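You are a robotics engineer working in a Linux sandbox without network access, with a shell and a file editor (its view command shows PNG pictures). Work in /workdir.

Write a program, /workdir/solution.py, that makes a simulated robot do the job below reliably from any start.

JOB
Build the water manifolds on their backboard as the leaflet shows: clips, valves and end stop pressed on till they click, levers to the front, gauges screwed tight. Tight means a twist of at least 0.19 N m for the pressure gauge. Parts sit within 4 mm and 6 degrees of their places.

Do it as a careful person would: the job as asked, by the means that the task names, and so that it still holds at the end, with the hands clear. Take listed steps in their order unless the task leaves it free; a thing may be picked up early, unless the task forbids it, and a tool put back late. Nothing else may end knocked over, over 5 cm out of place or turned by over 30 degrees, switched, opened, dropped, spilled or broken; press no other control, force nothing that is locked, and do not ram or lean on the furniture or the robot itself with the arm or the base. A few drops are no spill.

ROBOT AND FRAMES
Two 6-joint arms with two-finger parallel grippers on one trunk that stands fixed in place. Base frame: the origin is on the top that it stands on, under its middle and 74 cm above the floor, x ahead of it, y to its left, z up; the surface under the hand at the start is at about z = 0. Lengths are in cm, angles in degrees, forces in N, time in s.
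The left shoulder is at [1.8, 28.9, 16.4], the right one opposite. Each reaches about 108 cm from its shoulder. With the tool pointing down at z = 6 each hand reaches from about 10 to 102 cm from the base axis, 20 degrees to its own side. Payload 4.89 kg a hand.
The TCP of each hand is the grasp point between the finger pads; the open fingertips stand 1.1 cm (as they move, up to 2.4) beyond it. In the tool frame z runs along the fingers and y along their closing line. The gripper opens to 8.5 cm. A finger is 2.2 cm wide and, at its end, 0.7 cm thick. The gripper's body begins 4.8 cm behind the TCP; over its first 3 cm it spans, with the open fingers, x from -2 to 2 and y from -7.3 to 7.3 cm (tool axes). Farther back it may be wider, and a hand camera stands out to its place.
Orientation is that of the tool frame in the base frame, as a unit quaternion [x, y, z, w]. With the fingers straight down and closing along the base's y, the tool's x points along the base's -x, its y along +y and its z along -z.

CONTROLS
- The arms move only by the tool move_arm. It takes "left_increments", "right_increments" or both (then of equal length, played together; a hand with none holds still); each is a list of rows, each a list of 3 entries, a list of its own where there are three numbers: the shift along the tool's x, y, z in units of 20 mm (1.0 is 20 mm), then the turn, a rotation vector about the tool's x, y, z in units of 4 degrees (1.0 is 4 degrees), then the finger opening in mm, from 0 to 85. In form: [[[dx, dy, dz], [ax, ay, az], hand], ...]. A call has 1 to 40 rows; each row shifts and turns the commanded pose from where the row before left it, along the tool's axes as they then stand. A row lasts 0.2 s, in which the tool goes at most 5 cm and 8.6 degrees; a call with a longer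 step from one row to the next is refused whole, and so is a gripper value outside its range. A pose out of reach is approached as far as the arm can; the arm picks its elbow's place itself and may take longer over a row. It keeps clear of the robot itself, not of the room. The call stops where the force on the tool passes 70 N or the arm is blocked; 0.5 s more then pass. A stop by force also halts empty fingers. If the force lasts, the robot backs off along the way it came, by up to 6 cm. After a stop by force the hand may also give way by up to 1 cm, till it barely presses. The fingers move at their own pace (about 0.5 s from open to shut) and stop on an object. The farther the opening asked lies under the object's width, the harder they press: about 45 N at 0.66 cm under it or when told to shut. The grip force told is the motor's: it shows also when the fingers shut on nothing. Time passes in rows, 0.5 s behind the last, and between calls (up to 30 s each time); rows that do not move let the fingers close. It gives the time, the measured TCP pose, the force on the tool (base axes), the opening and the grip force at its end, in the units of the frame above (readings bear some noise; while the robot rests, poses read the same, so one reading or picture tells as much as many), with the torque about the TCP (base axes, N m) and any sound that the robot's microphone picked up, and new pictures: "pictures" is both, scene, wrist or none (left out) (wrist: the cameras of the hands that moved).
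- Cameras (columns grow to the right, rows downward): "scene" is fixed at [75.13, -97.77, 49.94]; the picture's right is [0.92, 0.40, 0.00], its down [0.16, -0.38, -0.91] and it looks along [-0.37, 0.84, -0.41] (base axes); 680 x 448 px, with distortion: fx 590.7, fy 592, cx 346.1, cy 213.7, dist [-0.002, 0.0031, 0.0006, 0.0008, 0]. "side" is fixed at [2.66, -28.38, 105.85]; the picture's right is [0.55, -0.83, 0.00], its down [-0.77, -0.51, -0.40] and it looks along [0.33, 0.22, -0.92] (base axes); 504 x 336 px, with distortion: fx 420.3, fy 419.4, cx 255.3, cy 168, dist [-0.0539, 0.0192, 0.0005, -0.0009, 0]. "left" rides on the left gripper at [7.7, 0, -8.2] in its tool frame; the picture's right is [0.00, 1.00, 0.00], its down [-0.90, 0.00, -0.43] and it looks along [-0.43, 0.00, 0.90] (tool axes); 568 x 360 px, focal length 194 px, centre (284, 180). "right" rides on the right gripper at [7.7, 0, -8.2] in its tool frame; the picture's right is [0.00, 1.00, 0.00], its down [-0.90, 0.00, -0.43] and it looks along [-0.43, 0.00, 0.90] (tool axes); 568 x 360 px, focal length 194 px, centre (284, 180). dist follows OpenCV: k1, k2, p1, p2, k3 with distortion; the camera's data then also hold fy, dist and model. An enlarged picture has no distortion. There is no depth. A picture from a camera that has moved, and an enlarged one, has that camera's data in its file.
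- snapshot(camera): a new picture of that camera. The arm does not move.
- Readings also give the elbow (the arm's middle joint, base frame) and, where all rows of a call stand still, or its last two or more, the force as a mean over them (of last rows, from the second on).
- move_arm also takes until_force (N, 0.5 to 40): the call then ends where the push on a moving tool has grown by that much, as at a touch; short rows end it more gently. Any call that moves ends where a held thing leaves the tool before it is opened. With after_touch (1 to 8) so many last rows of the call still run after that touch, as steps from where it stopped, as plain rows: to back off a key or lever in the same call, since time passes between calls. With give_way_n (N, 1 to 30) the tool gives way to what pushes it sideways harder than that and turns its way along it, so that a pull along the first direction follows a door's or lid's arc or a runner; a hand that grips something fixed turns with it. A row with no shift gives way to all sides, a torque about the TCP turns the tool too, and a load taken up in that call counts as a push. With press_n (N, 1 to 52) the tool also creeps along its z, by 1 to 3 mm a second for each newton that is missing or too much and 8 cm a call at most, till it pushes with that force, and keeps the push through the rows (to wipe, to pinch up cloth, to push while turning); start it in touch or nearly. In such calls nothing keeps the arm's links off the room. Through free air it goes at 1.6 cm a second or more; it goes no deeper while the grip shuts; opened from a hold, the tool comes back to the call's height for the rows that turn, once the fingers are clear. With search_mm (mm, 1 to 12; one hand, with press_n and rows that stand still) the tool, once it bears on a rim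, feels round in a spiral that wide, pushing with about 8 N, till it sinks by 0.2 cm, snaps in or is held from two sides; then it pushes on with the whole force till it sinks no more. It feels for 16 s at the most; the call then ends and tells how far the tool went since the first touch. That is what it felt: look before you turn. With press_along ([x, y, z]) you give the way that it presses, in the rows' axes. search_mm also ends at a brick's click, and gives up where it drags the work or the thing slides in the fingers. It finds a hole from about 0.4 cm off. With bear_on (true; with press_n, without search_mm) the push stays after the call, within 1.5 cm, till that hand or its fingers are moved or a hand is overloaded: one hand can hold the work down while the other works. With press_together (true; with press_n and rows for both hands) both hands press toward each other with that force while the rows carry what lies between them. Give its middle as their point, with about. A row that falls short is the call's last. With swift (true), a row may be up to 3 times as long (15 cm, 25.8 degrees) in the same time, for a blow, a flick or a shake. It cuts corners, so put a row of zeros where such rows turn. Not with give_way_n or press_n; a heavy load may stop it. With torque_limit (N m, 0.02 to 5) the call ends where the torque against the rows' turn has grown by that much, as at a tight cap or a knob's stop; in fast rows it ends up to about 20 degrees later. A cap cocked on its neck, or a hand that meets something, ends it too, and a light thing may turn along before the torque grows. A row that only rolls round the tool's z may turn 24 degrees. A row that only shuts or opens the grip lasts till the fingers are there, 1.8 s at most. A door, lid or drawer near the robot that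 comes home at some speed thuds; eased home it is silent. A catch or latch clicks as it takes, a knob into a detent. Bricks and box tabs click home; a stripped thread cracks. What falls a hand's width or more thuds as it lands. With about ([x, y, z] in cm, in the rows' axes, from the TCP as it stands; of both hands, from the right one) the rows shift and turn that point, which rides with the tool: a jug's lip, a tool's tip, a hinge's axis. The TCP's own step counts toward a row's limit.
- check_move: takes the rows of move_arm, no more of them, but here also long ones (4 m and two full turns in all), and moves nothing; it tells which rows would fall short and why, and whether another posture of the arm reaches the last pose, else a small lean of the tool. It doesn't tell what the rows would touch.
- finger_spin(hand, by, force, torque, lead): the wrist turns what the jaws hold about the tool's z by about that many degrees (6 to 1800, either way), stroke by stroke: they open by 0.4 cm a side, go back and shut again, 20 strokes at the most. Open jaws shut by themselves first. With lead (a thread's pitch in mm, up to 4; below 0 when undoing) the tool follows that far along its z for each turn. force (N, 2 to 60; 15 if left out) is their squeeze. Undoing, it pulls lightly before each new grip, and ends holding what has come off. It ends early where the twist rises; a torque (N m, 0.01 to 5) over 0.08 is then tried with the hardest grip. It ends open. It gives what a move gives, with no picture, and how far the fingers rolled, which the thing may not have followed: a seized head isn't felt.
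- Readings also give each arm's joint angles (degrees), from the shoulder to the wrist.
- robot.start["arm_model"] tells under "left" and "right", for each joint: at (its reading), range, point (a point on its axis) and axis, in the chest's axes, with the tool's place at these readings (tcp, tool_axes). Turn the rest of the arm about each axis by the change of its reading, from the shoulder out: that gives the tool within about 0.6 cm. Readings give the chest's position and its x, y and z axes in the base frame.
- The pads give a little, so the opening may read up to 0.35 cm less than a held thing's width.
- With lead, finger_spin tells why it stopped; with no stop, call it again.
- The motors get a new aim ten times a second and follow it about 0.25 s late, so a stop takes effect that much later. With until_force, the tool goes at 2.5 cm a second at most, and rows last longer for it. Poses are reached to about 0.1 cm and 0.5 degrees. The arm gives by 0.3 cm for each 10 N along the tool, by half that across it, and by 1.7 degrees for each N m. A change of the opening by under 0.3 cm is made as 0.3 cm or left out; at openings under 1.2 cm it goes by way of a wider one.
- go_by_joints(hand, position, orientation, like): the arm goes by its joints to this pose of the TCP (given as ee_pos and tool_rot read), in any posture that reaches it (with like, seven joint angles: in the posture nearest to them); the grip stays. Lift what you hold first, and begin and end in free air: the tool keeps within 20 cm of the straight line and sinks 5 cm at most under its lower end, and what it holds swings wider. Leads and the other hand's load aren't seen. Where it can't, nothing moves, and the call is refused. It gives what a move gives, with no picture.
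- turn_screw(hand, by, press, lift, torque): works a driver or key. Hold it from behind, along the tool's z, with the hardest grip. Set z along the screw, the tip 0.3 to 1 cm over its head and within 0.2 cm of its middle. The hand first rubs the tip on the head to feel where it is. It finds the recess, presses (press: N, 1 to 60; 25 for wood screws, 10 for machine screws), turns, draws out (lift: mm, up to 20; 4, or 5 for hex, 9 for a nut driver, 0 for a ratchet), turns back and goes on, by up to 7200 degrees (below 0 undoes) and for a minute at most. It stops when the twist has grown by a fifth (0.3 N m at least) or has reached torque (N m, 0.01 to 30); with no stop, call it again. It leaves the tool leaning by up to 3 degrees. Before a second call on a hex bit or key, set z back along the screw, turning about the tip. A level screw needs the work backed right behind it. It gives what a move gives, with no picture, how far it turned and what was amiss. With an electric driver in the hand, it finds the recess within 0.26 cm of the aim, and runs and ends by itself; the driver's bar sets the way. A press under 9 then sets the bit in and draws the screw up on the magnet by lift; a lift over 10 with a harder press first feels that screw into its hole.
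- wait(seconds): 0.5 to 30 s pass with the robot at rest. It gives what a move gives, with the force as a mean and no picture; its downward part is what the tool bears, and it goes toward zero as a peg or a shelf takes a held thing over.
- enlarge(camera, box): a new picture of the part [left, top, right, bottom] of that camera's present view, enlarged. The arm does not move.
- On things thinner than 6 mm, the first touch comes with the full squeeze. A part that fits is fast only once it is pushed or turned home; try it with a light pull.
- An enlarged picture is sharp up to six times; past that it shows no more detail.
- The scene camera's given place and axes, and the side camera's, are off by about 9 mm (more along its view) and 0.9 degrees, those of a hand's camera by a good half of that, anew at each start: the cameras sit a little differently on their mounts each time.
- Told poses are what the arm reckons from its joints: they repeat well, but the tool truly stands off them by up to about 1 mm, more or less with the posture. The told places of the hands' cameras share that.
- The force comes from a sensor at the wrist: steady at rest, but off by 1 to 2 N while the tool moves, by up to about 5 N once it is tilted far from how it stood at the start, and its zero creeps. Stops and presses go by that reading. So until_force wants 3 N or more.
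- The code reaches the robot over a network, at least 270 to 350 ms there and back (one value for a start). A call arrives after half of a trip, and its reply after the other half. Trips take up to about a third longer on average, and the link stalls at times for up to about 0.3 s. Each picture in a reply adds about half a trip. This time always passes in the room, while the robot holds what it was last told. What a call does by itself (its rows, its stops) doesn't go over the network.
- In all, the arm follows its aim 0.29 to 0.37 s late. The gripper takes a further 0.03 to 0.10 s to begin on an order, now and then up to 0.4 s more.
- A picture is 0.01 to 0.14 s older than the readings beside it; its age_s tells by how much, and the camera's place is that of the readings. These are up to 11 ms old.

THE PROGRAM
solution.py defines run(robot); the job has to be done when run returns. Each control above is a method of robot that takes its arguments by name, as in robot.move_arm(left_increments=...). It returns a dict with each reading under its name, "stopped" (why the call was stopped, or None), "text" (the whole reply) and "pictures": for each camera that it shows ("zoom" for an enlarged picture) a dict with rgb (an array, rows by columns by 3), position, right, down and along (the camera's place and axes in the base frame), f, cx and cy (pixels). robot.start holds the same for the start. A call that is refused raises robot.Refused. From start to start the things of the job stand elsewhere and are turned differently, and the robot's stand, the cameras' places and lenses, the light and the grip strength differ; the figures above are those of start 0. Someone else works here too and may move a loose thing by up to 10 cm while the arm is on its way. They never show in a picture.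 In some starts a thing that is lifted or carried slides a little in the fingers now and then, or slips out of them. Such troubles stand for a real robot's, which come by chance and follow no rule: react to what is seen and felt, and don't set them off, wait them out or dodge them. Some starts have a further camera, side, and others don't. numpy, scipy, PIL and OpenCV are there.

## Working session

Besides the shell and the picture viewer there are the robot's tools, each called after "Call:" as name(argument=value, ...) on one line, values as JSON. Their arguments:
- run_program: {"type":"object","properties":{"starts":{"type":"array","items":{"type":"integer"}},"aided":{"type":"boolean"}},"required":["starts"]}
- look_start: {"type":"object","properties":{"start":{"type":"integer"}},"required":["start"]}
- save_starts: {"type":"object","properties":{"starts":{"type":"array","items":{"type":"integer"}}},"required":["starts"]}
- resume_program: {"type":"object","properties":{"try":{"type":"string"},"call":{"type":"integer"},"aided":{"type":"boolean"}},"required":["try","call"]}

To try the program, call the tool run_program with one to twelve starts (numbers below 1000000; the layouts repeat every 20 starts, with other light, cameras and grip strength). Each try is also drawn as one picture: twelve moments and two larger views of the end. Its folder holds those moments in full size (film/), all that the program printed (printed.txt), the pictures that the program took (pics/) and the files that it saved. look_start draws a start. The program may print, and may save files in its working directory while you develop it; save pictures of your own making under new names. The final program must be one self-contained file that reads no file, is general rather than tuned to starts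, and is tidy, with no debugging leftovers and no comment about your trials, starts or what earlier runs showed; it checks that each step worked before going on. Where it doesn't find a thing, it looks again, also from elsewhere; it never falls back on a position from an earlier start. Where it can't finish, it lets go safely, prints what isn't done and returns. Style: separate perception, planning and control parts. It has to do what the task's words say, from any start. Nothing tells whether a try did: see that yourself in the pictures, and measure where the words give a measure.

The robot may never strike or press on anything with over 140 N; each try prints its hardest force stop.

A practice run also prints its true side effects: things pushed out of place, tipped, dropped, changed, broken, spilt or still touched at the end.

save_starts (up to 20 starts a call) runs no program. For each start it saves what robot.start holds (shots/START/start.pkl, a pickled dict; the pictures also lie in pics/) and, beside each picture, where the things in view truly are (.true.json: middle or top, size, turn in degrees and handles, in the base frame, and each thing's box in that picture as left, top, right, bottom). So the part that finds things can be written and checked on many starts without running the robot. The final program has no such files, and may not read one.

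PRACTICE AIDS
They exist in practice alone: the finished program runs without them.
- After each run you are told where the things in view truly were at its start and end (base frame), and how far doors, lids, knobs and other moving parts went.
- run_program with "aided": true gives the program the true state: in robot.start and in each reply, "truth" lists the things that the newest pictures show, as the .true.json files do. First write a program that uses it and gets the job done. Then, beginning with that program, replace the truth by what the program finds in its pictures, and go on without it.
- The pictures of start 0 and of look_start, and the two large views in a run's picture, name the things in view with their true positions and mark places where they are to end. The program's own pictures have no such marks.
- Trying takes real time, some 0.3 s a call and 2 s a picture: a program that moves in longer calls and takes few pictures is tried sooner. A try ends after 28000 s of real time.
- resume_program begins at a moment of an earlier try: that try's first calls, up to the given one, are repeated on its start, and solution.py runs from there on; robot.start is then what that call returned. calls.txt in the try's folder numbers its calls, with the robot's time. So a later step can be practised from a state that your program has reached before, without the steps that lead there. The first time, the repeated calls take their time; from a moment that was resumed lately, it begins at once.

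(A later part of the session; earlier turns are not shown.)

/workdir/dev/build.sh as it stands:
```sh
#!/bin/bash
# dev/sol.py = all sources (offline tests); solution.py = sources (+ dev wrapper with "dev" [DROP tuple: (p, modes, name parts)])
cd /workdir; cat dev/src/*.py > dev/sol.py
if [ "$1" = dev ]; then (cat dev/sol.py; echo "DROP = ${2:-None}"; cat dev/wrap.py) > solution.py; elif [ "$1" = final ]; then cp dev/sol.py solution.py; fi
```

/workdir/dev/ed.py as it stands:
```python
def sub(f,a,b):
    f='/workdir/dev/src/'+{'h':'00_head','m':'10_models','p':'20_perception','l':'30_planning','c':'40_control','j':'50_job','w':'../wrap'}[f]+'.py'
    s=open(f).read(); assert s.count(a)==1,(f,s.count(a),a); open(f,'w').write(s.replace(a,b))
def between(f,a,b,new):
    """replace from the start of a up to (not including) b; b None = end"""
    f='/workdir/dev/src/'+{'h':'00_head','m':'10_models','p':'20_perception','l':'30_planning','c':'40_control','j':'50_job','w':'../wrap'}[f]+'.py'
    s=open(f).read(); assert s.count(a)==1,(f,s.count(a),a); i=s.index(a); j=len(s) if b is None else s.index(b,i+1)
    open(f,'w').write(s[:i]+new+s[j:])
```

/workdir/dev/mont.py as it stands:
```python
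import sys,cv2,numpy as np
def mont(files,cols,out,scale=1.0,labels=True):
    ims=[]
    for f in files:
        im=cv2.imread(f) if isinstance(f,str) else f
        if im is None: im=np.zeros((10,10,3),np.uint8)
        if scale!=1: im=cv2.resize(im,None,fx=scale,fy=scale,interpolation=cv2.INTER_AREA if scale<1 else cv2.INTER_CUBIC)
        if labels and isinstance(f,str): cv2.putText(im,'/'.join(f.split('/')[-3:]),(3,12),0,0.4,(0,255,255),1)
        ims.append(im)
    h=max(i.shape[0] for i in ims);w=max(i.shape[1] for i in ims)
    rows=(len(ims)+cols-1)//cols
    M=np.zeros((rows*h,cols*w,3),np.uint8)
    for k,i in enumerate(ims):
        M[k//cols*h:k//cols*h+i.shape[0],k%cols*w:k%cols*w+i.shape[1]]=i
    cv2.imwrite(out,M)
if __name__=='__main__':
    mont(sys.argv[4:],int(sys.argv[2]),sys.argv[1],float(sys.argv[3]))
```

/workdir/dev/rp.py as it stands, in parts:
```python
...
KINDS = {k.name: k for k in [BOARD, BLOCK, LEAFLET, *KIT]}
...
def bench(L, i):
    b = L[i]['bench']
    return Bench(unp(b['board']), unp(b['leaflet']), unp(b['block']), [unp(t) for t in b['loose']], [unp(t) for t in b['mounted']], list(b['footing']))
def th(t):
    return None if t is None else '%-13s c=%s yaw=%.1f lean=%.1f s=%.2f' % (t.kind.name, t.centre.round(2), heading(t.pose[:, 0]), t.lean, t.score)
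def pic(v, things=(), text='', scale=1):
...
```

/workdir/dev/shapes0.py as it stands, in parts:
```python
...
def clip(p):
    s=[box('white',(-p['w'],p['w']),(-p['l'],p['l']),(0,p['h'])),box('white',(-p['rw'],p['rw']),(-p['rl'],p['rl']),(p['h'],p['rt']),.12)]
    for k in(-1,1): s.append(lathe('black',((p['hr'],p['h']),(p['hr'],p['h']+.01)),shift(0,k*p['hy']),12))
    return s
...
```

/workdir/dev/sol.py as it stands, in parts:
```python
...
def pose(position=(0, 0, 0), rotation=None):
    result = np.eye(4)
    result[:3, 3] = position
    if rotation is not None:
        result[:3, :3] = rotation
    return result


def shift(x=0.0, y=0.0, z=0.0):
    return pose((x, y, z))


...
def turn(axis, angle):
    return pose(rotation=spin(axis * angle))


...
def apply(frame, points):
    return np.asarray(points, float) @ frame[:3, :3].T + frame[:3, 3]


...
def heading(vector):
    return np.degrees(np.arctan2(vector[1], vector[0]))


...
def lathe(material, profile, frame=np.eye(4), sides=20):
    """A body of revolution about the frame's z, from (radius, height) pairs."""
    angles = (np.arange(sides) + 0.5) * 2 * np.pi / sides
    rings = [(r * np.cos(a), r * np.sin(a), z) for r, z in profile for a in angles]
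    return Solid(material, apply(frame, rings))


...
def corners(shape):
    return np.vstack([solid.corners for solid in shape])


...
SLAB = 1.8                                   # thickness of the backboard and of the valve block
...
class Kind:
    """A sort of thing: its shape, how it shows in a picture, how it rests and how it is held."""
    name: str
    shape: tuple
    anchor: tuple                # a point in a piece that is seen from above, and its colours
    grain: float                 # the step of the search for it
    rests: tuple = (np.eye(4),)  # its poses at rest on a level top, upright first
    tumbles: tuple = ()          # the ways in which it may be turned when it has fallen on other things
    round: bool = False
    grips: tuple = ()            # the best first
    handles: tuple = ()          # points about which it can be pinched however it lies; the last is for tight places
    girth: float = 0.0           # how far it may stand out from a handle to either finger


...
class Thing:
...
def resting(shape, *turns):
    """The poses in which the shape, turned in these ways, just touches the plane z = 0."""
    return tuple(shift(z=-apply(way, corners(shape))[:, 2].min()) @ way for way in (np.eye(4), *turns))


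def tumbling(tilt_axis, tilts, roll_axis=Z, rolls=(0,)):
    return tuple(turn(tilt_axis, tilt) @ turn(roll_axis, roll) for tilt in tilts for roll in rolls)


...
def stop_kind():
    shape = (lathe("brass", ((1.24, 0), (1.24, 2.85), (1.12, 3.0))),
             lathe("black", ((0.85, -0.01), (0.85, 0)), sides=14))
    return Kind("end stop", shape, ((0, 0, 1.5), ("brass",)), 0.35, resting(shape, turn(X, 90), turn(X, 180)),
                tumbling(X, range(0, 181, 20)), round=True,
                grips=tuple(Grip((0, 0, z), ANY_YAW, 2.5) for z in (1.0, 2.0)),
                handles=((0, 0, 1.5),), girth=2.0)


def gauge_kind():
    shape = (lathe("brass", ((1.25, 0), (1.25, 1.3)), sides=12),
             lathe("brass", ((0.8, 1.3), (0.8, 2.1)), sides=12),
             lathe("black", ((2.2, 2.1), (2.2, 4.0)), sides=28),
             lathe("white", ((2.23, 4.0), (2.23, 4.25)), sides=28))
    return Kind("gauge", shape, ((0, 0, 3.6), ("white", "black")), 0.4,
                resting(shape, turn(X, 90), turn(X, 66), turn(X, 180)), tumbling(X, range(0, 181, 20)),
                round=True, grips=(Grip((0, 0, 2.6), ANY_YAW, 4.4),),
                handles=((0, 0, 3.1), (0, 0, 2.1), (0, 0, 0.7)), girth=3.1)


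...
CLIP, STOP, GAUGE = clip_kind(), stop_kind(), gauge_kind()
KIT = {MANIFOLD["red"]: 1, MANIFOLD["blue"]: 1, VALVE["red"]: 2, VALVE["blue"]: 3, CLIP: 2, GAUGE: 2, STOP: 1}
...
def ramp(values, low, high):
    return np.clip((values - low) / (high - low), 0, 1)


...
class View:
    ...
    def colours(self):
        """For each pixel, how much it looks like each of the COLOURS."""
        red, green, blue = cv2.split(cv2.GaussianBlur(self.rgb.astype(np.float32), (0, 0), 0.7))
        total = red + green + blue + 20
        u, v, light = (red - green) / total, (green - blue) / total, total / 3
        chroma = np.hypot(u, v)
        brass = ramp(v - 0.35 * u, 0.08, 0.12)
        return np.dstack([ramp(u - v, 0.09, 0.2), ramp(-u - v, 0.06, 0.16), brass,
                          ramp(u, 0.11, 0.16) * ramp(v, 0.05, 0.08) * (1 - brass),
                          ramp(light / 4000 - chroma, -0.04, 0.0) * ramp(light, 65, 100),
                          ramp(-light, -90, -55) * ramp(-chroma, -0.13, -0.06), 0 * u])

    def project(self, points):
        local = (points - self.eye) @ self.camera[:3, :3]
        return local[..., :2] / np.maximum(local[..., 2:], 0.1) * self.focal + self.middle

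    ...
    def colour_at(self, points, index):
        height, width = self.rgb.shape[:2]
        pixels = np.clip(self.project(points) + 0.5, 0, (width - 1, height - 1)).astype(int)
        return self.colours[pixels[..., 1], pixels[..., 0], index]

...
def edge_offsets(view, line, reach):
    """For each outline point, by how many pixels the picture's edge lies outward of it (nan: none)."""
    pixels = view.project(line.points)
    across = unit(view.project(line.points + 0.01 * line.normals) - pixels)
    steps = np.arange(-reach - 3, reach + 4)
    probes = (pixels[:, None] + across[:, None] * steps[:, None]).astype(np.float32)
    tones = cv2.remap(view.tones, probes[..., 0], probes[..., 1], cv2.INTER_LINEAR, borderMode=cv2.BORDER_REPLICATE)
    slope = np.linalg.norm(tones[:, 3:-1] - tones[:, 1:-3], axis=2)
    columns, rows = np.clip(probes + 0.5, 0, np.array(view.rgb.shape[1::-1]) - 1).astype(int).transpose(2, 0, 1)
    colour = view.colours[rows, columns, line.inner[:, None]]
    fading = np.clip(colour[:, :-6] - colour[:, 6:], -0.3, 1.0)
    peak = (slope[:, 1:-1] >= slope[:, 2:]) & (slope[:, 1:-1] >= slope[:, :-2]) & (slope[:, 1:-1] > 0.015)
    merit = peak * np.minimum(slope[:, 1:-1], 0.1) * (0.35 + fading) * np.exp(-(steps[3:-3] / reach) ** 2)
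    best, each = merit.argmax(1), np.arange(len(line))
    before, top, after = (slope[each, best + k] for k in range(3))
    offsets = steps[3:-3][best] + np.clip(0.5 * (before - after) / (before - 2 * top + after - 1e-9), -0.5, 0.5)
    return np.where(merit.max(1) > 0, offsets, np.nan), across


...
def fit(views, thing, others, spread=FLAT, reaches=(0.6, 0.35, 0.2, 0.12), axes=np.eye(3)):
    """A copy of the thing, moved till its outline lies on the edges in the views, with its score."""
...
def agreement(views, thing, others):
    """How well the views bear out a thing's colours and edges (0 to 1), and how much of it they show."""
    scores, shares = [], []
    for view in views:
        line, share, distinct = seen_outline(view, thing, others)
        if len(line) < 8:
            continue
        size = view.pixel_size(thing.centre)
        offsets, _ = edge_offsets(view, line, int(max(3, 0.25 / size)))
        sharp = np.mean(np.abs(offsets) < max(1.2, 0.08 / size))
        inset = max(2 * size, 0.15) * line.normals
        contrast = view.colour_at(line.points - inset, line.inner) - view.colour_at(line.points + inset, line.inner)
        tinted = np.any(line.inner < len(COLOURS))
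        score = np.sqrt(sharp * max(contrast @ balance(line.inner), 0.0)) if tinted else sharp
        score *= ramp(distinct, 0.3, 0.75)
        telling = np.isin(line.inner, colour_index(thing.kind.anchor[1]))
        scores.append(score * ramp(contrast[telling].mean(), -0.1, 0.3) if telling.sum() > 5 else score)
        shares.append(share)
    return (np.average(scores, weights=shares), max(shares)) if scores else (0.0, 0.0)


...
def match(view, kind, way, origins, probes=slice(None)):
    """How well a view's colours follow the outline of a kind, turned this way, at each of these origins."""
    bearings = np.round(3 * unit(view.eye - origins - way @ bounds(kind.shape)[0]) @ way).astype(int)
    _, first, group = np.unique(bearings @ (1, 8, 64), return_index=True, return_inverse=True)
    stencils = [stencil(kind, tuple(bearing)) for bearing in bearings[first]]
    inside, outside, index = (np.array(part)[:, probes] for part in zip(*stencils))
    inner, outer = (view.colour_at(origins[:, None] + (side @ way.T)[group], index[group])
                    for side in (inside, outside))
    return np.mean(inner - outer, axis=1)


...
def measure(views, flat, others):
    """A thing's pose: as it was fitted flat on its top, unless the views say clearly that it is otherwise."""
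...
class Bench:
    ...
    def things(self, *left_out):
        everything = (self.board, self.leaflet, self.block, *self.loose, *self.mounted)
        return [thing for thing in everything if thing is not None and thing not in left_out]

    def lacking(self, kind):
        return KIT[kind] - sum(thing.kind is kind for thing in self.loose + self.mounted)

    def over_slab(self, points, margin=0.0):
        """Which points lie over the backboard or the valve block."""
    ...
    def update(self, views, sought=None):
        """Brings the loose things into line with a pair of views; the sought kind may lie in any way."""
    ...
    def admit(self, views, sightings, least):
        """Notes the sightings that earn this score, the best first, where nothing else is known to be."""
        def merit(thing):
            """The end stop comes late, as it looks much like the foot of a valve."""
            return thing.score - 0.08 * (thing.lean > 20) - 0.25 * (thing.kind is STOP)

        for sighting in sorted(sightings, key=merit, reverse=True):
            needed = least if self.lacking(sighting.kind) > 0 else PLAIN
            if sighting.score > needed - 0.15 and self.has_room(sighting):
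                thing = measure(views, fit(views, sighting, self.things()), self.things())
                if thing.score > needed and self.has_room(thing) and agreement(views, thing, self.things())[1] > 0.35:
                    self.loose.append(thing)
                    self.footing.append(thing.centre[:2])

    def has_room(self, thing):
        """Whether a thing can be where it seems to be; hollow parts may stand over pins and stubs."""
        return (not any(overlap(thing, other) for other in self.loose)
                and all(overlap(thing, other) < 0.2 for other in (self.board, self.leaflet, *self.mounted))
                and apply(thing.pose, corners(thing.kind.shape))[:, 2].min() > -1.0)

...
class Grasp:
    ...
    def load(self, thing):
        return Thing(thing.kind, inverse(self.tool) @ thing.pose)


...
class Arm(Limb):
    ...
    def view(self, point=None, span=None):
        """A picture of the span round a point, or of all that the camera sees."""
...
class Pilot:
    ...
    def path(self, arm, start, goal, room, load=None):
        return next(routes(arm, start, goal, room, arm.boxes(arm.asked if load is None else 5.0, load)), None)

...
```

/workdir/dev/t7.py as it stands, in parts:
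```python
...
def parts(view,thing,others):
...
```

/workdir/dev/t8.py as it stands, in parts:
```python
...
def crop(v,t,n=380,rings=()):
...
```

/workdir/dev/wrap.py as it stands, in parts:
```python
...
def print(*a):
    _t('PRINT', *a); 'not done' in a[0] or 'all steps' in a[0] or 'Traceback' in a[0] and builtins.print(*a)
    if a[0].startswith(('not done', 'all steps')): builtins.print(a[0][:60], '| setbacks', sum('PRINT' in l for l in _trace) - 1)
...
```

View /workdir/dev/m.png

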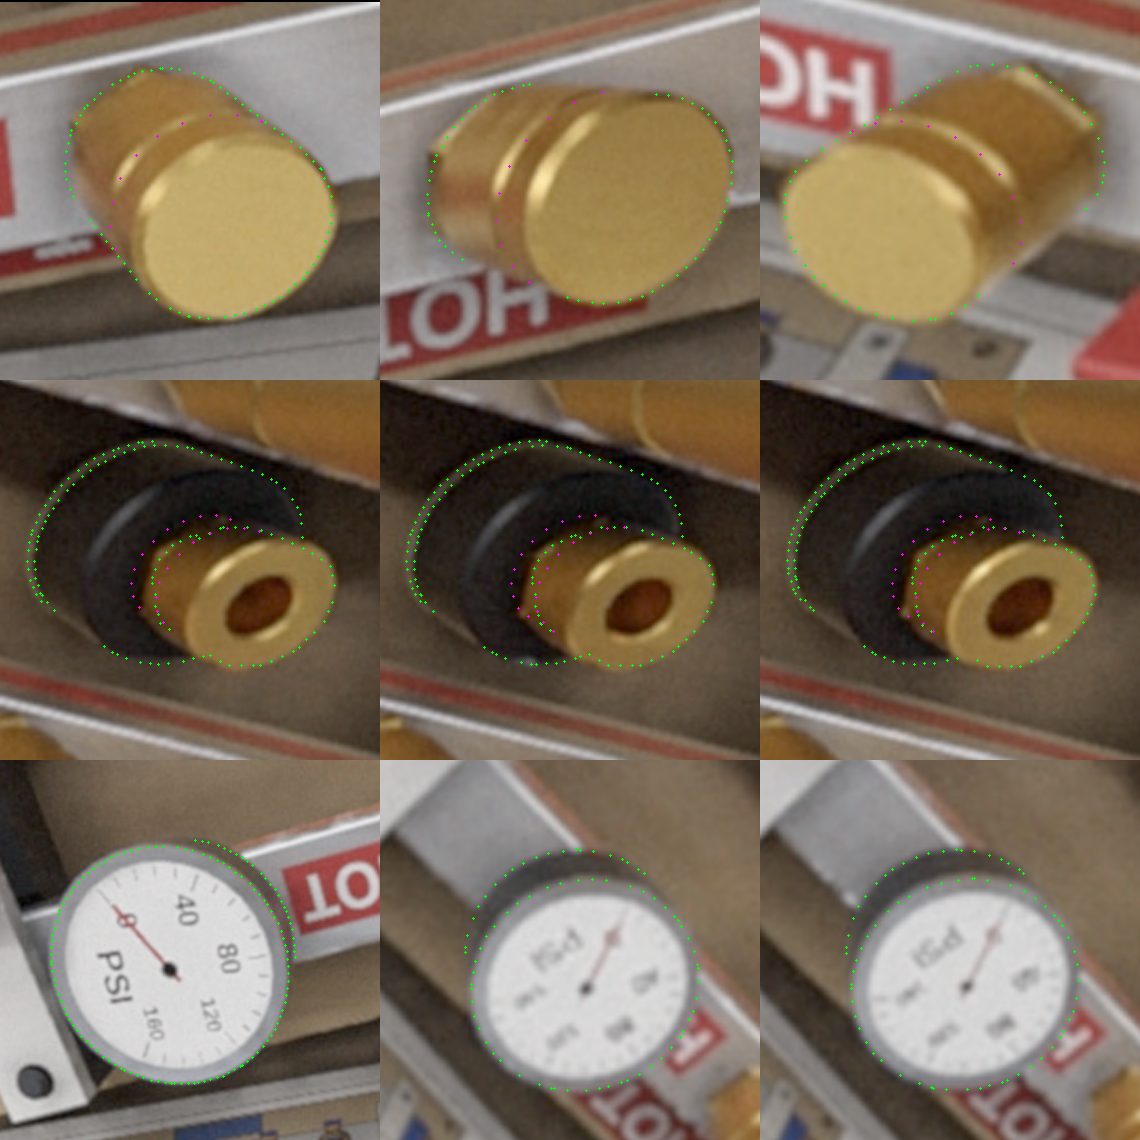

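```bash
cd /workdir && cp -r dev/src dev/bak/src_032 2>/dev/null || cp -r dev/src bak/src_032; cp dev/sol.py dev/sol_old.py; python3 - <<'E'
import sys; sys.path.insert(0,'dev')
from ed import *
sub('m', """    shape = (lathe("brass", ((1.25, 0), (1.25, 1.3)), sides=12),
             lathe("brass", ((0.8, 1.3), (0.8, 2.1)), sides=12),
             lathe("black", ((2.2, 2.1), (2.2, 4.0)), sides=28),
             lathe("white", ((2.23, 4.0), (2.23, 4.25)), sides=28))""",
"""    shape = (lathe("brass", ((1.12, 0), (1.21, 0.1), (1.21, 1.75)), sides=16),
             lathe("bore", ((0.6, -0.01), (0.6, 0)), sides=14),
             lathe("brass", ((0.8, 1.75), (0.8, 2.1)), sides=12),
             lathe("black", ((2.0, 2.1), (2.2, 2.3), (2.2, 4.1)), sides=28),
             lathe("white", ((2.23, 4.1), (2.23, 4.22)), sides=28))""")
sub('m', """             lathe("black", ((0.85, -0.01), (0.85, 0)), sides=14))
    return Kind("end stop", shape, ((0, 0, 1.5), ("brass",)), 0.35, resting(shape, turn(X, 90), turn(X, 180)),
                tumbling(X, range(0, 181, 20)), round=True,""",
"""             lathe("groove", ((1.245, 2.05), (1.245, 2.25))),
             lathe("black", ((0.85, -0.01), (0.85, 0)), sides=14))
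    return Kind("end stop", shape, ((0, 0, 1.5), ("brass",)), 0.35, resting(shape, turn(X, 90), turn(X, 180)),
                tumbling(X, range(0, 181, 20)), round=True, lookalikes=(shift(z=3) @ turn(X, 180),),""")
sub('m', """    round: bool = False
""", """    round: bool = False
    lookalikes: tuple = ()       # turns in its own frame that leave its silhouette much the same
""")
sub('p', """                          ramp(-light, -90, -55) * ramp(-chroma, -0.13, -0.06), 0 * u])""",
"""                          np.maximum(ramp(-light, -90, -55) * ramp(-chroma, -0.13, -0.06), ramp(-light, -58, -34)),
                          0 * u])""")
sub('p', """                thing = measure(views, fit(views, sighting, self.things()), self.things())
""", """                ways = [Thing(sighting.kind, sighting.pose @ way) for way in (np.eye(4), *sighting.kind.lookalikes)]
                flat = max((fit(views, way, self.things()) for way in ways), key=lambda thing: thing.score)
                thing = self.supported(measure(views, flat, self.things()), views)
""")
sub('p', """    def has_room(self, thing):""", """    def supported(self, thing, views):
        \"\"\"The thing, drawn toward the cameras as far as it seems to lie sunk in the bench or in a slab.\"\"\"
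        points = apply(thing.pose, corners(thing.kind.shape))
        sunk = max(np.max(SLAB * self.over_slab(points, -0.4) - points[:, 2]), 0)
        sight = np.mean([view.eye for view in views], axis=0) - thing.centre
        return Thing(thing.kind, shift(*(sight * sunk / sight[2])) @ thing.pose, thing.score) if sunk < 1.3 else thing

    def has_room(self, thing):""")
E
dev/build.sh; cd dev; python3 t7.py; cat > t9.py <<'E'
from rp import *
import time
run,a,z,kind=sys.argv[1],int(sys.argv[2]),int(sys.argv[3]),KINDS[sys.argv[4]]
L=load(run); i=a
while i<z:
    if L[i+1]['call']-L[i]['call']>6 or abs(L[i]['tool'][2,3]-L[i+1]['tool'][2,3])>.3 or L[i]['opening']<8: i+=1; continue
    V=[view(L,i),view(L,i+1)]; b=bench(L,i); n=list(b.loose); c=time.time()
    b.loose=[t for t in b.loose if t.kind is not kind]
    b.update(V,kind)
    print(i,'%.0fs'%(time.time()-c),[th(t)+' axis %.0f'%heading(t.pose[:,2]) for t in b.loose if t.kind is kind or not any(np.linalg.norm(t.centre-o.centre)<1 for o in n)],[(t['centre'],t['yaw'],t['tilt']) for t in L[i]['truth'] if kind.name in t['name'] and t['tilt']>5])
    i+=2
E
python3 t9.py 032_start4 160 200 gauge & python3 t9.py 032_start2 103 143 "end stop" > /tmp/o2; wait; cat /tmp/o2
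```

```text
160 gauge         c=[36.64 -9.23  3.95] yaw=1.9 lean=180.0 s=0.22 px 0.047
     share 0.46 distinct 1.00 brass n23 sharp 0.65 in 0.88 out 0.00; white n21 sharp 0.90 in 0.00 out 0.00; black n40 sharp 0.72 in 0.95 out 0.75;
     share 0.39 distinct 1.00 brass n18 sharp 0.61 in 0.81 out 0.17; black n46 sharp 0.83 in 0.79 out 0.77;
164 gauge         c=[36.47 -9.29  3.95] yaw=-4.2 lean=180.0 s=0.43 px 0.104
     share 1.00 distinct 1.00 brass n26 sharp 0.54 in 0.99 out 0.27; black n34 sharp 0.76 in 0.95 out 0.72; - n11 sharp 0.36 in 0.00 out 0.00;
     share 0.69 distinct 1.00 brass n17 sharp 0.35 in 0.92 out 0.12; black n21 sharp 0.76 in 0.80 out 0.59; - n11 sharp 0.64 in 0.00 out 0.00;
168 gauge         c=[36.41 -9.41  3.94] yaw=-9.0 lean=180.0 s=0.21 px 0.047
     share 0.44 distinct 1.00 brass n17 sharp 0.88 in 0.86 out 0.00; white n20 sharp 0.95 in 0.00 out 0.00; black n41 sharp 0.49 in 0.95 out 0.80;
     share 0.35 distinct 1.00 brass n16 sharp 0.56 in 0.90 out 0.02; black n43 sharp 0.44 in 0.89 out 0.81;
174 gauge         c=[36.71 -9.35  3.94] yaw=-1.4 lean=180.0 s=0.50 px 0.101
     share 0.35 distinct 1.00 brass n15 sharp 0.67 in 1.00 out 0.03; black n4 sharp 0.25 in 0.71 out 0.46; - n10 sharp 0.60 in 0.00 out 0.00;
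     share 0.21 distinct 1.00 black n15 sharp 0.47 in 0.61 out 0.39;
180 gauge         c=[36.56 -9.3   3.95] yaw=5.9 lean=180.0 s=0.38 px 0.084
     share 0.82 distinct 1.00 brass n28 sharp 0.14 in 1.00 out 0.44; black n33 sharp 0.85 in 0.63 out 0.34; - n14 sharp 1.00 in 0.00 out 0.00;
     share 1.00 distinct 1.00 brass n26 sharp 0.27 in 1.00 out 0.33; black n44 sharp 0.68 in 0.90 out 0.76; - n15 sharp 0.80 in 0.00 out 0.00;
198 gauge         c=[36.5  -9.22  3.95] yaw=-4.5 lean=180.0 s=0.37 px 0.062
     share 1.00 distinct 1.00 brass n44 sharp 0.48 in 0.91 out 0.18; white n19 sharp 0.95 in 0.00 out 0.00; black n54 sharp 0.83 in 0.96 out 0.73; - n17 sharp 0.41 in 0.00 out 0.00;
     share 0.81 distinct 1.00 brass n42 sharp 0.14 in 0.89 out 0.17; black n39 sharp 0.90 in 0.90 out 0.66; - n19 sharp 0.42 in 0.00 out 0.00;
160 5s [] [([36.6, -9.3, 3.9], 35.0, 180)]
162 0s [] [([36.6, -9.3, 3.9], 35.0, 180)]
164 4s [] [([36.6, -9.3, 3.9], 35.0, 180)]
166 1s [] [([36.6, -9.3, 3.9], 35.0, 180)]
168 5s [] [([36.6, -9.3, 3.9], 35.0, 180)]
170 1s [] [([36.6, -9.3, 3.9], 35.0, 180)]
172 2s [] [([36.6, -9.3, 3.9], 35.0, 180)]
174 2s [] [([36.6, -9.3, 3.9], 35.0, 180)]
176 2s [] [([36.6, -9.3, 3.9], 35.0, 180)]
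178 3s [] [([36.6, -9.3, 3.9], 35.0, 180)]
180 5s ['gauge         c=[36.55 -9.27  4.23] yaw=-3.8 lean=175.8 s=0.55 axis -145'] [([36.6, -9.3, 3.9], 35.0, 180)]
182 2s [] [([36.6, -9.3, 3.9], 35.0, 180)]
184 0s [] [([36.6, -9.3, 3.9], 35.0, 180)]
186 3s [] [([36.6, -9.3, 3.9], 35.0, 180)]
188 3s [] [([36.6, -9.3, 3.9], 35.0, 180)]
190 2s [] [([36.6, -9.3, 3.9], 35.0, 180)]
192 2s [] [([36.6, -9.3, 3.9], 35.0, 180)]
194 0s [] [([36.6, -9.3, 3.9], 35.0, 180)]
196 2s [] [([36.6, -9.3, 3.9], 35.0, 180)]
198 5s [] [([36.6, -9.3, 3.9], 35.0, 180)]
103 1s ['end stop      c=[50.28 10.62  3.01] yaw=-133.1 lean=87.8 s=0.76 axis 137'] [([50.3, 10.6, 3.0], 45.0, 86)]
105 2s ['end stop      c=[50.34 10.6   3.04] yaw=-133.4 lean=90.3 s=0.69 axis 137'] [([50.3, 10.6, 3.0], 45.0, 86)]
107 4s ['end stop      c=[50.23 10.73  2.93] yaw=-133.1 lean=80.9 s=0.76 axis 137'] [([50.3, 10.6, 3.0], 45.0, 86)]
109 1s [] [([50.3, 10.6, 3.0], 45.0, 86)]
111 2s ['end stop      c=[50.16 10.75  3.06] yaw=-134.5 lean=79.8 s=0.76 axis 136'] [([50.3, 10.6, 3.0], 45.0, 86)]
113 2s ['end stop      c=[50.34 10.63  3.03] yaw=-134.0 lean=90.0 s=0.69 axis 136'] [([50.3, 10.6, 3.0], 45.0, 86)]
115 3s ['end stop      c=[50.19 10.71  2.93] yaw=-133.3 lean=79.9 s=0.77 axis 138'] [([50.3, 10.6, 3.0], 45.0, 86)]
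117 2s ['end stop      c=[50.25 10.64  2.97] yaw=-134.4 lean=84.1 s=0.73 axis 136'] [([50.3, 10.6, 3.0], 45.0, 86)]
119 1s [] [([50.3, 10.6, 3.0], 45.0, 86)]
121 3s ['end stop      c=[50.29 10.65  3.  ] yaw=-133.7 lean=87.4 s=0.70 axis 136'] [([50.3, 10.6, 3.0], 45.0, 86)]
123 2s ['end stop      c=[50.48 10.47  3.59] yaw=3.4 lean=7.4 s=0.66 axis 166'] [([50.4, 10.5, 3.0], 47.0, 86)]
125 4s ['end stop      c=[50.29 10.56  2.97] yaw=47.9 lean=83.0 s=0.74 axis 139'] [([50.4, 10.5, 3.0], 47.0, 86)]
127 4s ['end stop      c=[49.49  9.63  2.94] yaw=-132.2 lean=80.8 s=0.72 axis 139'] [([49.5, 9.5, 3.0], 25.0, 84)]
130 1s [] [([49.5, 9.5, 3.0], 25.0, 84)]
132 2s ['end stop      c=[49.53  9.73  3.18] yaw=72.5 lean=15.9 s=0.74 axis -36'] [([49.5, 9.5, 3.0], 25.0, 84)]
134 2s ['end stop      c=[48.01  9.82  3.12] yaw=143.1 lean=86.4 s=0.63 axis 53'] [([48.1, 10.4, 3.0], 46.0, 90)]
139 1s ['end stop      c=[29.82 31.03  1.63] yaw=-2.5 lean=6.8 s=0.67 axis 81'] [([29.9, 31.0, 1.3], 73.0, 90)]
```

```bash
cd /workdir/dev && python3 - <<'E'
from t8 import *
from t7 import parts
L=load('032_start4'); ims=[]
g=Thing(GAUGE,shift(36.56,-9.29,6.02)@turn(X,180))
for i in (180,181,198,199,164,160): ims.append(crop(view(L,i),g))
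L=load('032_start2')
for i,c,ax in ((105,(50.34,10.6,3.04),137),(139,(29.9,31,1.24),163),(140,(29.9,31,1.24),163)):
    V=[view(L,i),view(L,i+1 if i!=140 else 139)]; b=bench(L,i); b.loose=[]
    for a in (ax+180,ax):
        t=fit(V,Thing(STOP,shift(*c)@turn(Z,a)@turn(Y,90)@shift(z=-1.5)),b.things()); print(th(t),parts(V[0],t,b.things()))
    ims.append(crop(V[0],t))
mont(ims,3,'m.png')
E
```

```text
end stop      c=[50.23 10.69  3.04] yaw=-16.6 lean=90.0 s=0.61 share 1.00 distinct 1.00 brass n76 sharp 0.71 in 0.67 out 0.01; - n22 sharp 0.41 in 0.00 out 0.00;
end stop      c=[50.33 10.59  3.04] yaw=117.6 lean=90.0 s=0.70 share 1.00 distinct 1.00 brass n76 sharp 0.64 in 0.63 out 0.02; - n20 sharp 1.00 in 0.00 out 0.00;
end stop      c=[29.88 30.93  1.24] yaw=138.3 lean=90.0 s=0.64 share 1.00 distinct 1.00 brass n62 sharp 0.81 in 0.85 out 0.00; - n19 sharp 0.37 in 0.00 out 0.00;
end stop      c=[29.9  30.93  1.24] yaw=160.9 lean=90.0 s=0.68 share 1.00 distinct 1.00 brass n57 sharp 0.93 in 0.92 out 0.00; black n12 sharp 1.00 in 0.00 out 0.00; - n22 sharp 0.18 in 0.00 out 0.00;
end stop      c=[29.88 30.93  1.24] yaw=138.3 lean=90.0 s=0.64 share 1.00 distinct 1.00 brass n67 sharp 0.67 in 0.60 out 0.00; black n26 sharp 0.81 in 0.00 out 0.01; - n22 sharp 0.68 in 0.00 out 0.00;
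end stop      c=[29.9  30.93  1.24] yaw=160.9 lean=90.0 s=0.68 share 1.00 distinct 1.00 brass n78 sharp 0.72 in 0.57 out 0.00; - n20 sharp 1.00 in 0.00 out 0.00;
```

View /workdir/dev/m.png

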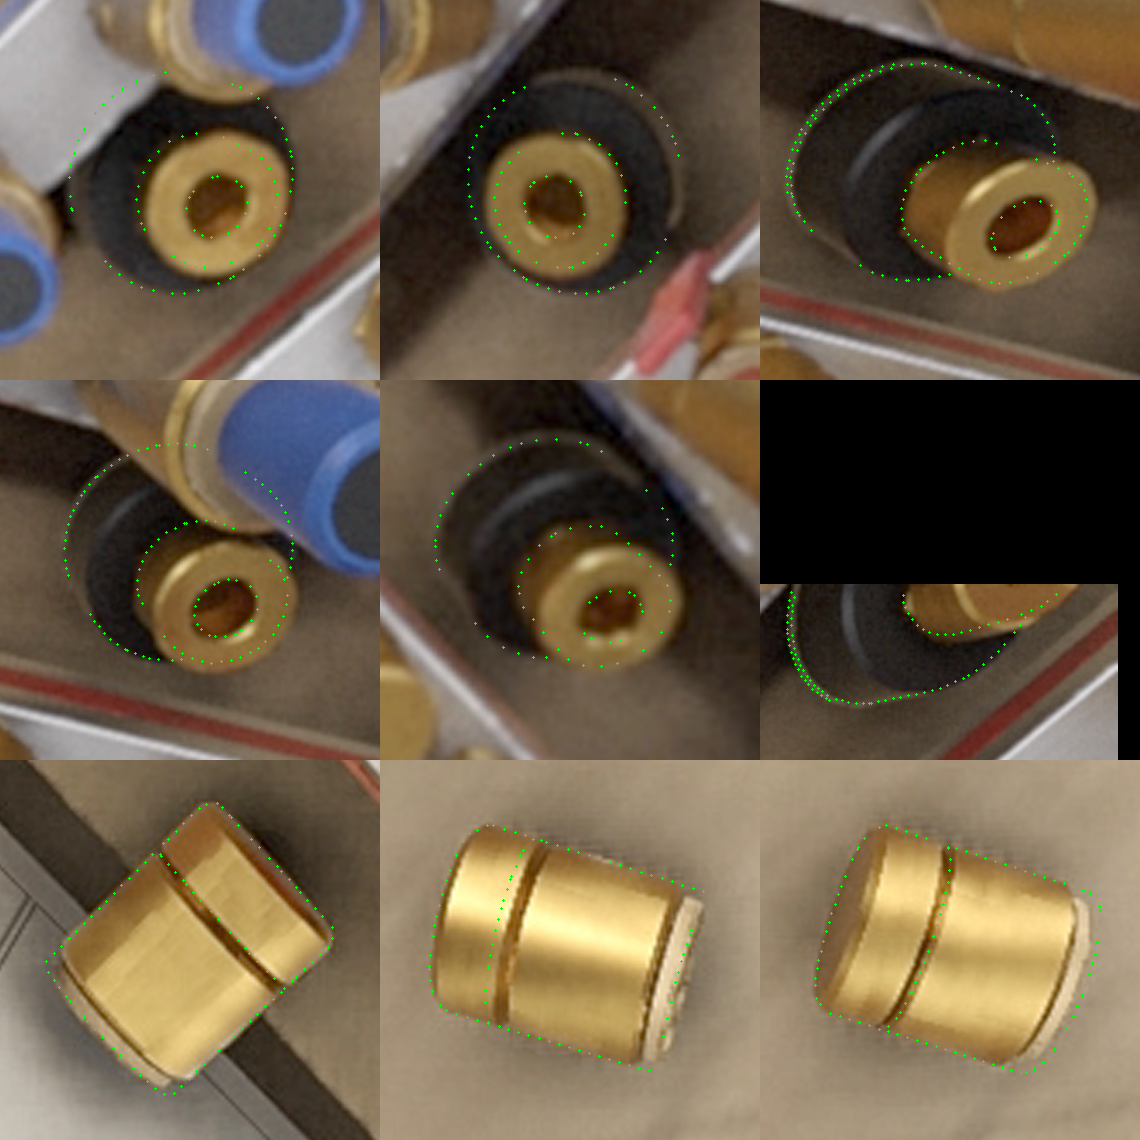

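```bash
cd /workdir && python3 - <<'E'
import sys; sys.path.insert(0,'dev')
from ed import *
sub('m', """    shape = (lathe("brass", ((1.24, 0), (1.24, 2.85), (1.12, 3.0))),
             lathe("groove", ((1.245, 2.05), (1.245, 2.25))),
             lathe("black", ((0.85, -0.01), (0.85, 0)), sides=14))""",
"""    shape = (lathe("brass", ((1.15, 0.25), (1.24, 0.35), (1.24, 2.85), (1.12, 3.0))),
             lathe("groove", ((1.245, 1.98), (1.245, 2.18))),
             lathe("collar", ((1.1, 0), (1.1, 0.25))),
             lathe("bore", ((0.8, -0.01), (0.8, 0)), sides=14))""")
sub('p', """                          np.maximum(ramp(-light, -90, -55) * ramp(-chroma, -0.13, -0.06), ramp(-light, -58, -34)),
                          0 * u])""", """                          ramp(-light, -90, -55) * ramp(-chroma, -0.13, -0.06) + np.maximum(np.log(70 / light), 0),
                          0 * u])""")
sub('p', """        contrast = view.colour_at(line.points - inset, line.inner) - view.colour_at(line.points + inset, line.inner)
""", """        inner, outer = (view.colour_at(line.points + side, line.inner) for side in (-inset, inset))
        contrast = np.clip(inner - outer, -1, 1)
""")
sub('p', "fading = np.clip(colour[:, :-6] - colour[:, 6:], -0.3, 1.0)", "fading = np.clip(colour[:, :-6] - colour[:, 6:], -0.3, 1.0)")
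sub('p', "    return np.mean(inner - outer, axis=1)\n", "    return np.mean(np.clip(inner - outer, -1, 1), axis=1)\n")
E
dev/build.sh; cd dev; python3 t7.py | cut -c1-200;  python3 t9.py 032_start4 160 200 gauge | grep gauge & python3 t9.py 032_start2 103 143 "end stop" > /tmp/o2; wait; cat /tmp/o2
```

```text
160 gauge         c=[36.63 -9.21  3.94] yaw=-1.7 lean=180.0 s=0.49 px 0.047
     share 0.47 distinct 1.00 brass n23 sharp 0.57 in 0.86 out 0.05; white n21 sharp 0.81 in 0.00 out 0.00; black n47 sharp 0.74 in 1.34 out 0.79;
     share 0.37 distinct 1.00 brass n18 sharp 0.44 in 0.85 out 0.21; black n44 sharp 0.68 in 1.27 out 0.97;
164 gauge         c=[36.47 -9.24  3.95] yaw=1.4 lean=180.0 s=0.56 px 0.104
     share 1.00 distinct 1.00 brass n28 sharp 0.39 in 1.00 out 0.27; black n34 sharp 0.76 in 1.49 out 1.19; - n11 sharp 0.36 in 0.00 out 0.00;
     share 0.70 distinct 1.00 brass n17 sharp 0.59 in 0.90 out 0.07; black n21 sharp 0.81 in 1.11 out 0.67; - n11 sharp 0.55 in 0.00 out 0.00;
168 gauge         c=[36.27 -9.46  3.95] yaw=-18.2 lean=180.0 s=0.34 px 0.047
     share 0.44 distinct 1.00 brass n21 sharp 0.52 in 0.70 out 0.11; white n21 sharp 0.71 in 0.00 out 0.00; black n41 sharp 0.44 in 1.79 out 1.27;
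     share 0.36 distinct 1.00 brass n16 sharp 0.31 in 0.66 out 0.06; black n40 sharp 0.47 in 1.83 out 1.63;
174 gauge         c=[36.72 -9.37  3.94] yaw=2.0 lean=180.0 s=0.62 px 0.101
     share 0.37 distinct 1.00 brass n14 sharp 0.93 in 0.99 out 0.05; black n3 sharp 0.33 in 1.14 out 0.57; - n11 sharp 0.64 in 0.00 out 0.00;
     share 0.22 distinct 1.00 black n16 sharp 0.31 in 0.85 out 0.43;
180 gauge         c=[36.57 -9.3   3.95] yaw=4.1 lean=180.0 s=0.36 px 0.084
     share 0.82 distinct 1.00 brass n29 sharp 0.17 in 1.00 out 0.41; black n32 sharp 0.91 in 0.95 out 0.56; - n14 sharp 1.00 in 0.00 out 0.00;
     share 1.00 distinct 1.00 brass n26 sharp 0.27 in 1.00 out 0.38; black n44 sharp 0.66 in 1.58 out 1.34; - n15 sharp 0.80 in 0.00 out 0.00;
198 gauge         c=[36.52 -9.19  3.95] yaw=1.6 lean=180.0 s=0.56 px 0.062
     share 1.00 distinct 1.00 brass n47 sharp 0.51 in 0.92 out 0.16; white n21 sharp 1.00 in 0.00 out 0.00; black n57 sharp 0.72 in 1.68 out 1.13; - n17 sharp 0.41 in 0.00 out 0.00;
     share 0.81 distinct 1.00 brass n36 sharp 0.36 in 0.89 out 0.16; black n37 sharp 0.92 in 1.45 out 0.87; - n19 sharp 0.26 in 0.00 out 0.00;
160 5s ['gauge         c=[36.67 -9.26  4.12] yaw=-4.2 lean=174.6 s=0.71 axis 168'] [([36.6, -9.3, 3.9], 35.0, 180)]
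164 5s ['gauge         c=[36.56 -9.36  4.07] yaw=13.4 lean=176.0 s=0.59 axis 147'] [([36.6, -9.3, 3.9], 35.0, 180)]
180 5s ['gauge         c=[36.55 -9.29  4.24] yaw=15.8 lean=175.3 s=0.64 axis -122'] [([36.6, -9.3, 3.9], 35.0, 180)]
198 5s ['gauge         c=[36.6  -9.31  4.11] yaw=0.0 lean=176.4 s=0.57 axis 161'] [([36.6, -9.3, 3.9], 35.0, 180)]
103 1s ['end stop      c=[50.32 10.6   3.03] yaw=44.3 lean=90.0 s=0.87 axis 134'] [([50.3, 10.6, 3.0], 45.0, 86)]
105 3s ['end stop      c=[50.35 10.58  3.02] yaw=47.2 lean=89.1 s=0.91 axis 137'] [([50.3, 10.6, 3.0], 45.0, 86)]
107 4s ['end stop      c=[50.33 10.61  2.99] yaw=-133.3 lean=86.0 s=0.91 axis 137'] [([50.3, 10.6, 3.0], 45.0, 86)]
109 1s [] [([50.3, 10.6, 3.0], 45.0, 86)]
111 3s ['end stop      c=[50.31 10.6   3.03] yaw=47.1 lean=90.0 s=0.86 axis 137'] [([50.3, 10.6, 3.0], 45.0, 86)]
113 3s ['end stop      c=[50.35 10.62  3.  ] yaw=-133.8 lean=85.6 s=0.92 axis 137'] [([50.3, 10.6, 3.0], 45.0, 86)]
115 4s ['end stop      c=[50.33 10.58  3.01] yaw=-133.2 lean=86.4 s=0.92 axis 137'] [([50.3, 10.6, 3.0], 45.0, 86)]
117 3s ['end stop      c=[50.32 10.58  3.03] yaw=47.1 lean=90.0 s=0.78 axis 137'] [([50.3, 10.6, 3.0], 45.0, 86)]
119 1s [] [([50.3, 10.6, 3.0], 45.0, 86)]
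121 4s ['end stop      c=[50.34 10.61  3.07] yaw=47.8 lean=91.9 s=0.89 axis 138'] [([50.3, 10.6, 3.0], 45.0, 86)]
123 2s ['end stop      c=[50.42 10.52  3.02] yaw=-132.2 lean=85.5 s=0.94 axis 138'] [([50.4, 10.5, 3.0], 47.0, 86)]
125 4s ['end stop      c=[50.38 10.52  2.98] yaw=-131.3 lean=84.2 s=0.93 axis 139'] [([50.4, 10.5, 3.0], 47.0, 86)]
127 4s ['end stop      c=[49.56  9.56  2.94] yaw=-131.1 lean=82.5 s=0.92 axis 138'] [([49.5, 9.5, 3.0], 25.0, 84)]
130 1s [] [([49.5, 9.5, 3.0], 25.0, 84)]
132 2s ['end stop      c=[49.53  9.53  2.95] yaw=-132.3 lean=82.7 s=0.86 axis 137'] [([49.5, 9.5, 3.0], 25.0, 84)]
134 2s ['end stop      c=[47.97 10.51  3.03] yaw=46.0 lean=90.0 s=0.78 axis -44'] [([48.1, 10.4, 3.0], 46.0, 90)]
139 1s ['end stop      c=[29.9  30.93  1.26] yaw=-106.7 lean=90.8 s=0.94 axis 163'] [([29.9, 31.0, 1.3], 73.0, 90)]
```

```bash
cd /workdir/dev && cat > t10.py <<'E'
"""regression: replay scans of logged runs and compare with truth"""
from rp import *
import time,re
OFF={'valve':lambda t:apply(t.pose,(0,-.45,4.2)),'manifold':lambda t:apply(t.pose,(-1.2,0,2.75))}
def centre(t):
    for k,f in OFF.items():
        if k in t.kind.name: return f(t)
    return t.centre
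for run in sys.argv[2:]:
    L=load(run); tr=open(f'/workdir/runs/{run}/trace.txt').read()
    ids=[int(x)-1 for x in re.findall(r' scan \w+ v(\d+)',tr)][:int(sys.argv[1])]
    c=time.time(); bad=[]; sc={}; er={}
    for n,i in enumerate(ids):
        V=[view(L,i),view(L,i+1)]
        if n<4: b=bench(L,i) if n==0 else b
        else: b=bench(L,i)
        old=list(b.loose); b.update(V,None if n<4 else min(b.loose,key=lambda t:np.linalg.norm(V[0].project(t.centre[None])[0]-V[0].middle)).kind if b.loose else None)
        T=L[i]['truth']+L[i+1]['truth']
        for t in b.loose:
            if t in old: continue
            w=t.kind.name.split()[-1]
            d=min([np.linalg.norm(np.array(x['centre'])-centre(t)) for x in T if w in x['name'] and 'block' not in x['name'] and 'leaflet' not in x['name']]+[99])
            sc.setdefault(w,[]).append(t.score); er.setdefault(w,[]).append(d)
            if d>.6: bad.append((i,th(t),round(d,1)))
        if n==3: print(run,'after survey lacking',{k.name:b.lacking(k) for k in KIT if b.lacking(k)})
    print('   %.0fs'%(time.time()-c),' '.join('%s %.2f/%.2f e%.2f'%(k,np.min(v),np.median(v),np.median(er[k])) for k,v in sc.items()))
    for x in bad[:5]: print('     BAD',*x)
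E
ls -d ../runs/02[4-9]* ../runs/03* | xargs -n1 basename | xargs
```

```text
024_start12 025_start5 026_start5 027_start5 028_start1 028_start4 029_start0 030_start0 031_start2 031_start4 032_start2 032_start4
```

```bash
cd /workdir/dev && ls -d ../runs/0[12]* | xargs -n1 basename | xargs; (python3 t10.py 14 024_start12 027_start5 028_start1 > /tmp/o1 2>&1 & python3 t10.py 14 032_start2 032_start4 $(ls -d ../runs/*start{28,31,14} | tail -2 | xargs -n1 basename) > /tmp/o2 2>&1; wait); cat /tmp/o1 /tmp/o2 | cut -c1-220
```

```text
010_start0 011_start0 012_start0 013_start0 014_start0 015_start0 016_start0 017_start0 018_start11 018_start2 018_start28 018_start3 019_start11 020_start11 021_start3 022_start12 022_start14 022_start17 022_start19 022_start22 022_start31 023_start1 023_start12 023_start22 023_start37 023_start4 023_start5 024_start12 025_start5 026_start5 027_start5 028_start1 028_start4 029_start0
Traceback (most recent call last):
  File "/workdir/dev/t10.py", line 10, in <module>
    L=load(run); tr=open(f'/workdir/runs/{run}/trace.txt').read()
  File "/workdir/dev/rp.py", line 9, in load
    return pickle.load(open(f'/workdir/runs/{run}/log.pkl', 'rb'))['views']
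                       ~~~~^^^^^^^^^^^^^^^^^^^^^^^^^^^^^^^^^^^^^^
FileNotFoundError: [Errno 2] No such file or directory: '/workdir/runs/024_start12/log.pkl'
032_start2 after survey lacking {'cold manifold': 1}
   83s valve 0.55/0.77 e0.05 stop 0.87/0.90 e0.03 manifold 0.51/0.69 e0.07 clip 0.68/0.80 e0.08 gauge 0.79/0.87 e0.06
     BAD 16 red valve     c=[48.3  44.59  2.74] yaw=167.6 lean=88.7 s=0.55 0.8
     BAD 33 clip          c=[26.98 -6.86  2.55] yaw=42.4 lean=17.4 s=0.80 1.6
     BAD 35 clip          c=[27.02 -6.84  2.6 ] yaw=42.2 lean=17.3 s=0.69 1.6
     BAD 35 red valve     c=[49.75 46.31  1.09] yaw=173.4 lean=90.0 s=0.69 3.3
     BAD 35 cold manifold c=[18.68 25.18  2.75] yaw=33.6 lean=0.0 s=0.51 2.4
032_start4 after survey lacking {'cold manifold': 1, 'end stop': -1}
   109s valve 0.64/0.72 e0.08 stop 0.72/0.76 e12.20 gauge 0.57/0.70 e0.12 clip 0.62/0.71 e0.09 manifold 0.64/0.71 e0.08
     BAD 16 end stop      c=[ 4.9  -5.76  1.23] yaw=45.1 lean=90.0 s=0.72 24.4
     BAD 31 hot manifold  c=[40.74 -7.37  4.57] yaw=-45.1 lean=178.8 s=0.81 1.2
022_start14 after survey lacking {}
   55s valve 0.75/0.80 e0.06 stop 0.89/0.91 e0.04 manifold 0.70/0.76 e0.05 clip 0.73/0.88 e0.04 gauge 0.71/0.82 e0.07
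022_start31 after survey lacking {'blue valve': 1}
   52s valve 0.71/0.81 e0.07 stop 0.61/0.84 e0.10 manifold 0.63/0.76 e0.08 gauge 0.71/0.80 e0.06 clip 0.73/0.85 e0.13
```

```bash
cd /workdir/dev && (timeout 400 python3 t10.py 14 027_start5 028_start1 > /tmp/o1 2>&1 &) ; python3 - <<'E'
from rp import *
ims=[]
for run,ids in (('032_start4',(16,17)),('032_start2',(33,34,35,36))):
    L=load(run)
    for i in ids:
        b=bench(L,min(i+2-(i-ids[0])%2,len(L)-1))
        ims.append(pic(view(L,i),b.loose,text='%s v%d'%(run,i)))
mont(ims,2,'m.png')
E
sed -n '/^\[113 /,/^\[243 /p' ../runs/032_start2/trace.txt | grep -e scan -e inspect -e picked -e attempt | cut -c1-200; grep known ../runs/032_start2/trace.txt ../runs/032_start4/trace.txt | cut -d' ' -f3- | cut -c1-90
```

```text
[113 209s]  scan right v25 [ 19. -19.   2.] 56 loose 11
[113 209s] == attempt hot manifold
[122 223s]  scan left v27 [29. 20.  3.] 47 loose 12
[122 223s]  inspect hot manifold c=[28.67 19.7   2.75] yaw=-132.8 lean=0.0 s=0.78 [('hot ma', [28.7, 19.8, 2.8], -133.0, 0)]
[131 244s]  picked v29 left w 2.80/2.80 open 4.2 cost 0.4 hdg -133 tilt 0 [('hot ma', [28.6, 19.8, 2.8], -133.0, 0)]
[148 273s] == attempt cold manifold
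[156 282s]  scan left v34 [42.  8.  3.] 63 loose 11
[164 300s]  scan left v36 [29. 20.  3.] 63 loose 13
[180 338s]  scan right v38 [19. 25.  3.] 47 loose 12
[180 338s]  inspect cold manifold c=[20.54 26.49  2.75] yaw=-146.5 lean=0.0 s=0.66 [('cold m', [20.6, 26.5, 2.8], -146.0, 0)]
[189 361s]  picked v40 right w 2.80/2.80 open 4.2 cost 3.1 hdg -146 tilt 0 [('cold m', [20.5, 26.5, 2.8], -146.0, 0)]
[205 390s] == attempt left clip
[214 401s]  scan right v45 [27. -7.  2.] 34 loose 11
[214 401s]  inspect clip c=[26.39 -7.05  1.17] yaw=42.4 lean=5.9 s=0.93 [('saddle', [26.4, -7.0, 1.1], -138.0, 0)]
[223 440s]  picked v47 right w 5.01/4.90 open 6.3 cost 1.8 hdg -138 tilt 6 [('saddle', [26.4, -7.0, 1.1], -138.0, 0)]
   known valve block c=[54.64 39.59  1.4 ] yaw=-163.4 lean=0.0 s=0.90
   known red valve c=[53.33 33.43  6.  ] yaw=-164.2 lean=0.0 s=0.82
   known blue valve c=[51.62 39.19  6.  ] yaw=-163.3 lean=0.0 s=0.75
   known blue valve c=[59.1  35.13  6.  ] yaw=-163.9 lean=0.0 s=0.75
   known end stop c=[57.54 40.43  3.31] yaw=-19.7 lean=0.0 s=0.91
   known blue valve c=[55.81 46.66  6.  ] yaw=178.8 lean=0.0 s=0.63
   known red valve c=[48.25 44.59  2.57] yaw=158.3 lean=86.6 s=0.55
   known hot manifold c=[28.64 19.74  2.75] yaw=-132.7 lean=0.0 s=0.72
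   known clip c=[13.76 21.46  4.08] yaw=122.6 lean=6.8 s=0.59
   known gauge c=[  6.21 -14.83   2.13] yaw=-17.2 lean=0.0 s=0.91
   known gauge c=[ -0.84 -10.77   2.13] yaw=13.5 lean=0.0 s=0.79
   known clip c=[20.42 -8.77  1.11] yaw=54.5 lean=0.0 s=0.76
   known valve block c=[17.78 13.6   1.4 ] yaw=-50.6 lean=0.0 s=0.84
   known blue valve c=[20.19 19.45  6.01] yaw=-51.2 lean=0.0 s=0.80
   known red valve c=[24.   14.81  6.  ] yaw=-51.0 lean=0.0 s=0.75
   known blue valve c=[19.38 10.98  6.  ] yaw=-51.2 lean=0.0 s=0.68
   known red valve c=[14.75  7.16  6.01] yaw=-51.4 lean=0.0 s=0.66
   known blue valve c=[10.9  11.8   6.01] yaw=-50.8 lean=0.0 s=0.64
   known end stop c=[15.95 15.91  3.3 ] yaw=-3.3 lean=0.0 s=0.77
   known end stop c=[ 5.69 -4.95  3.44] yaw=139.6 lean=91.3 s=0.85
   known hot manifold c=[ 29.25 -16.47   2.75] yaw=-44.8 lean=0.0 s=0.64
   known clip c=[ 45.4  -33.99   1.1 ] yaw=110.1 lean=0.0 s=0.77
   known gauge c=[ 48.48 -43.44   2.12] yaw=29.5 lean=0.0 s=0.52
   known clip c=[ 59.06 -34.2    1.11] yaw=-63.5 lean=0.0 s=0.81
   known gauge c=[ 63.99 -48.13   2.13] yaw=-1.6 lean=0.0 s=0.68
```

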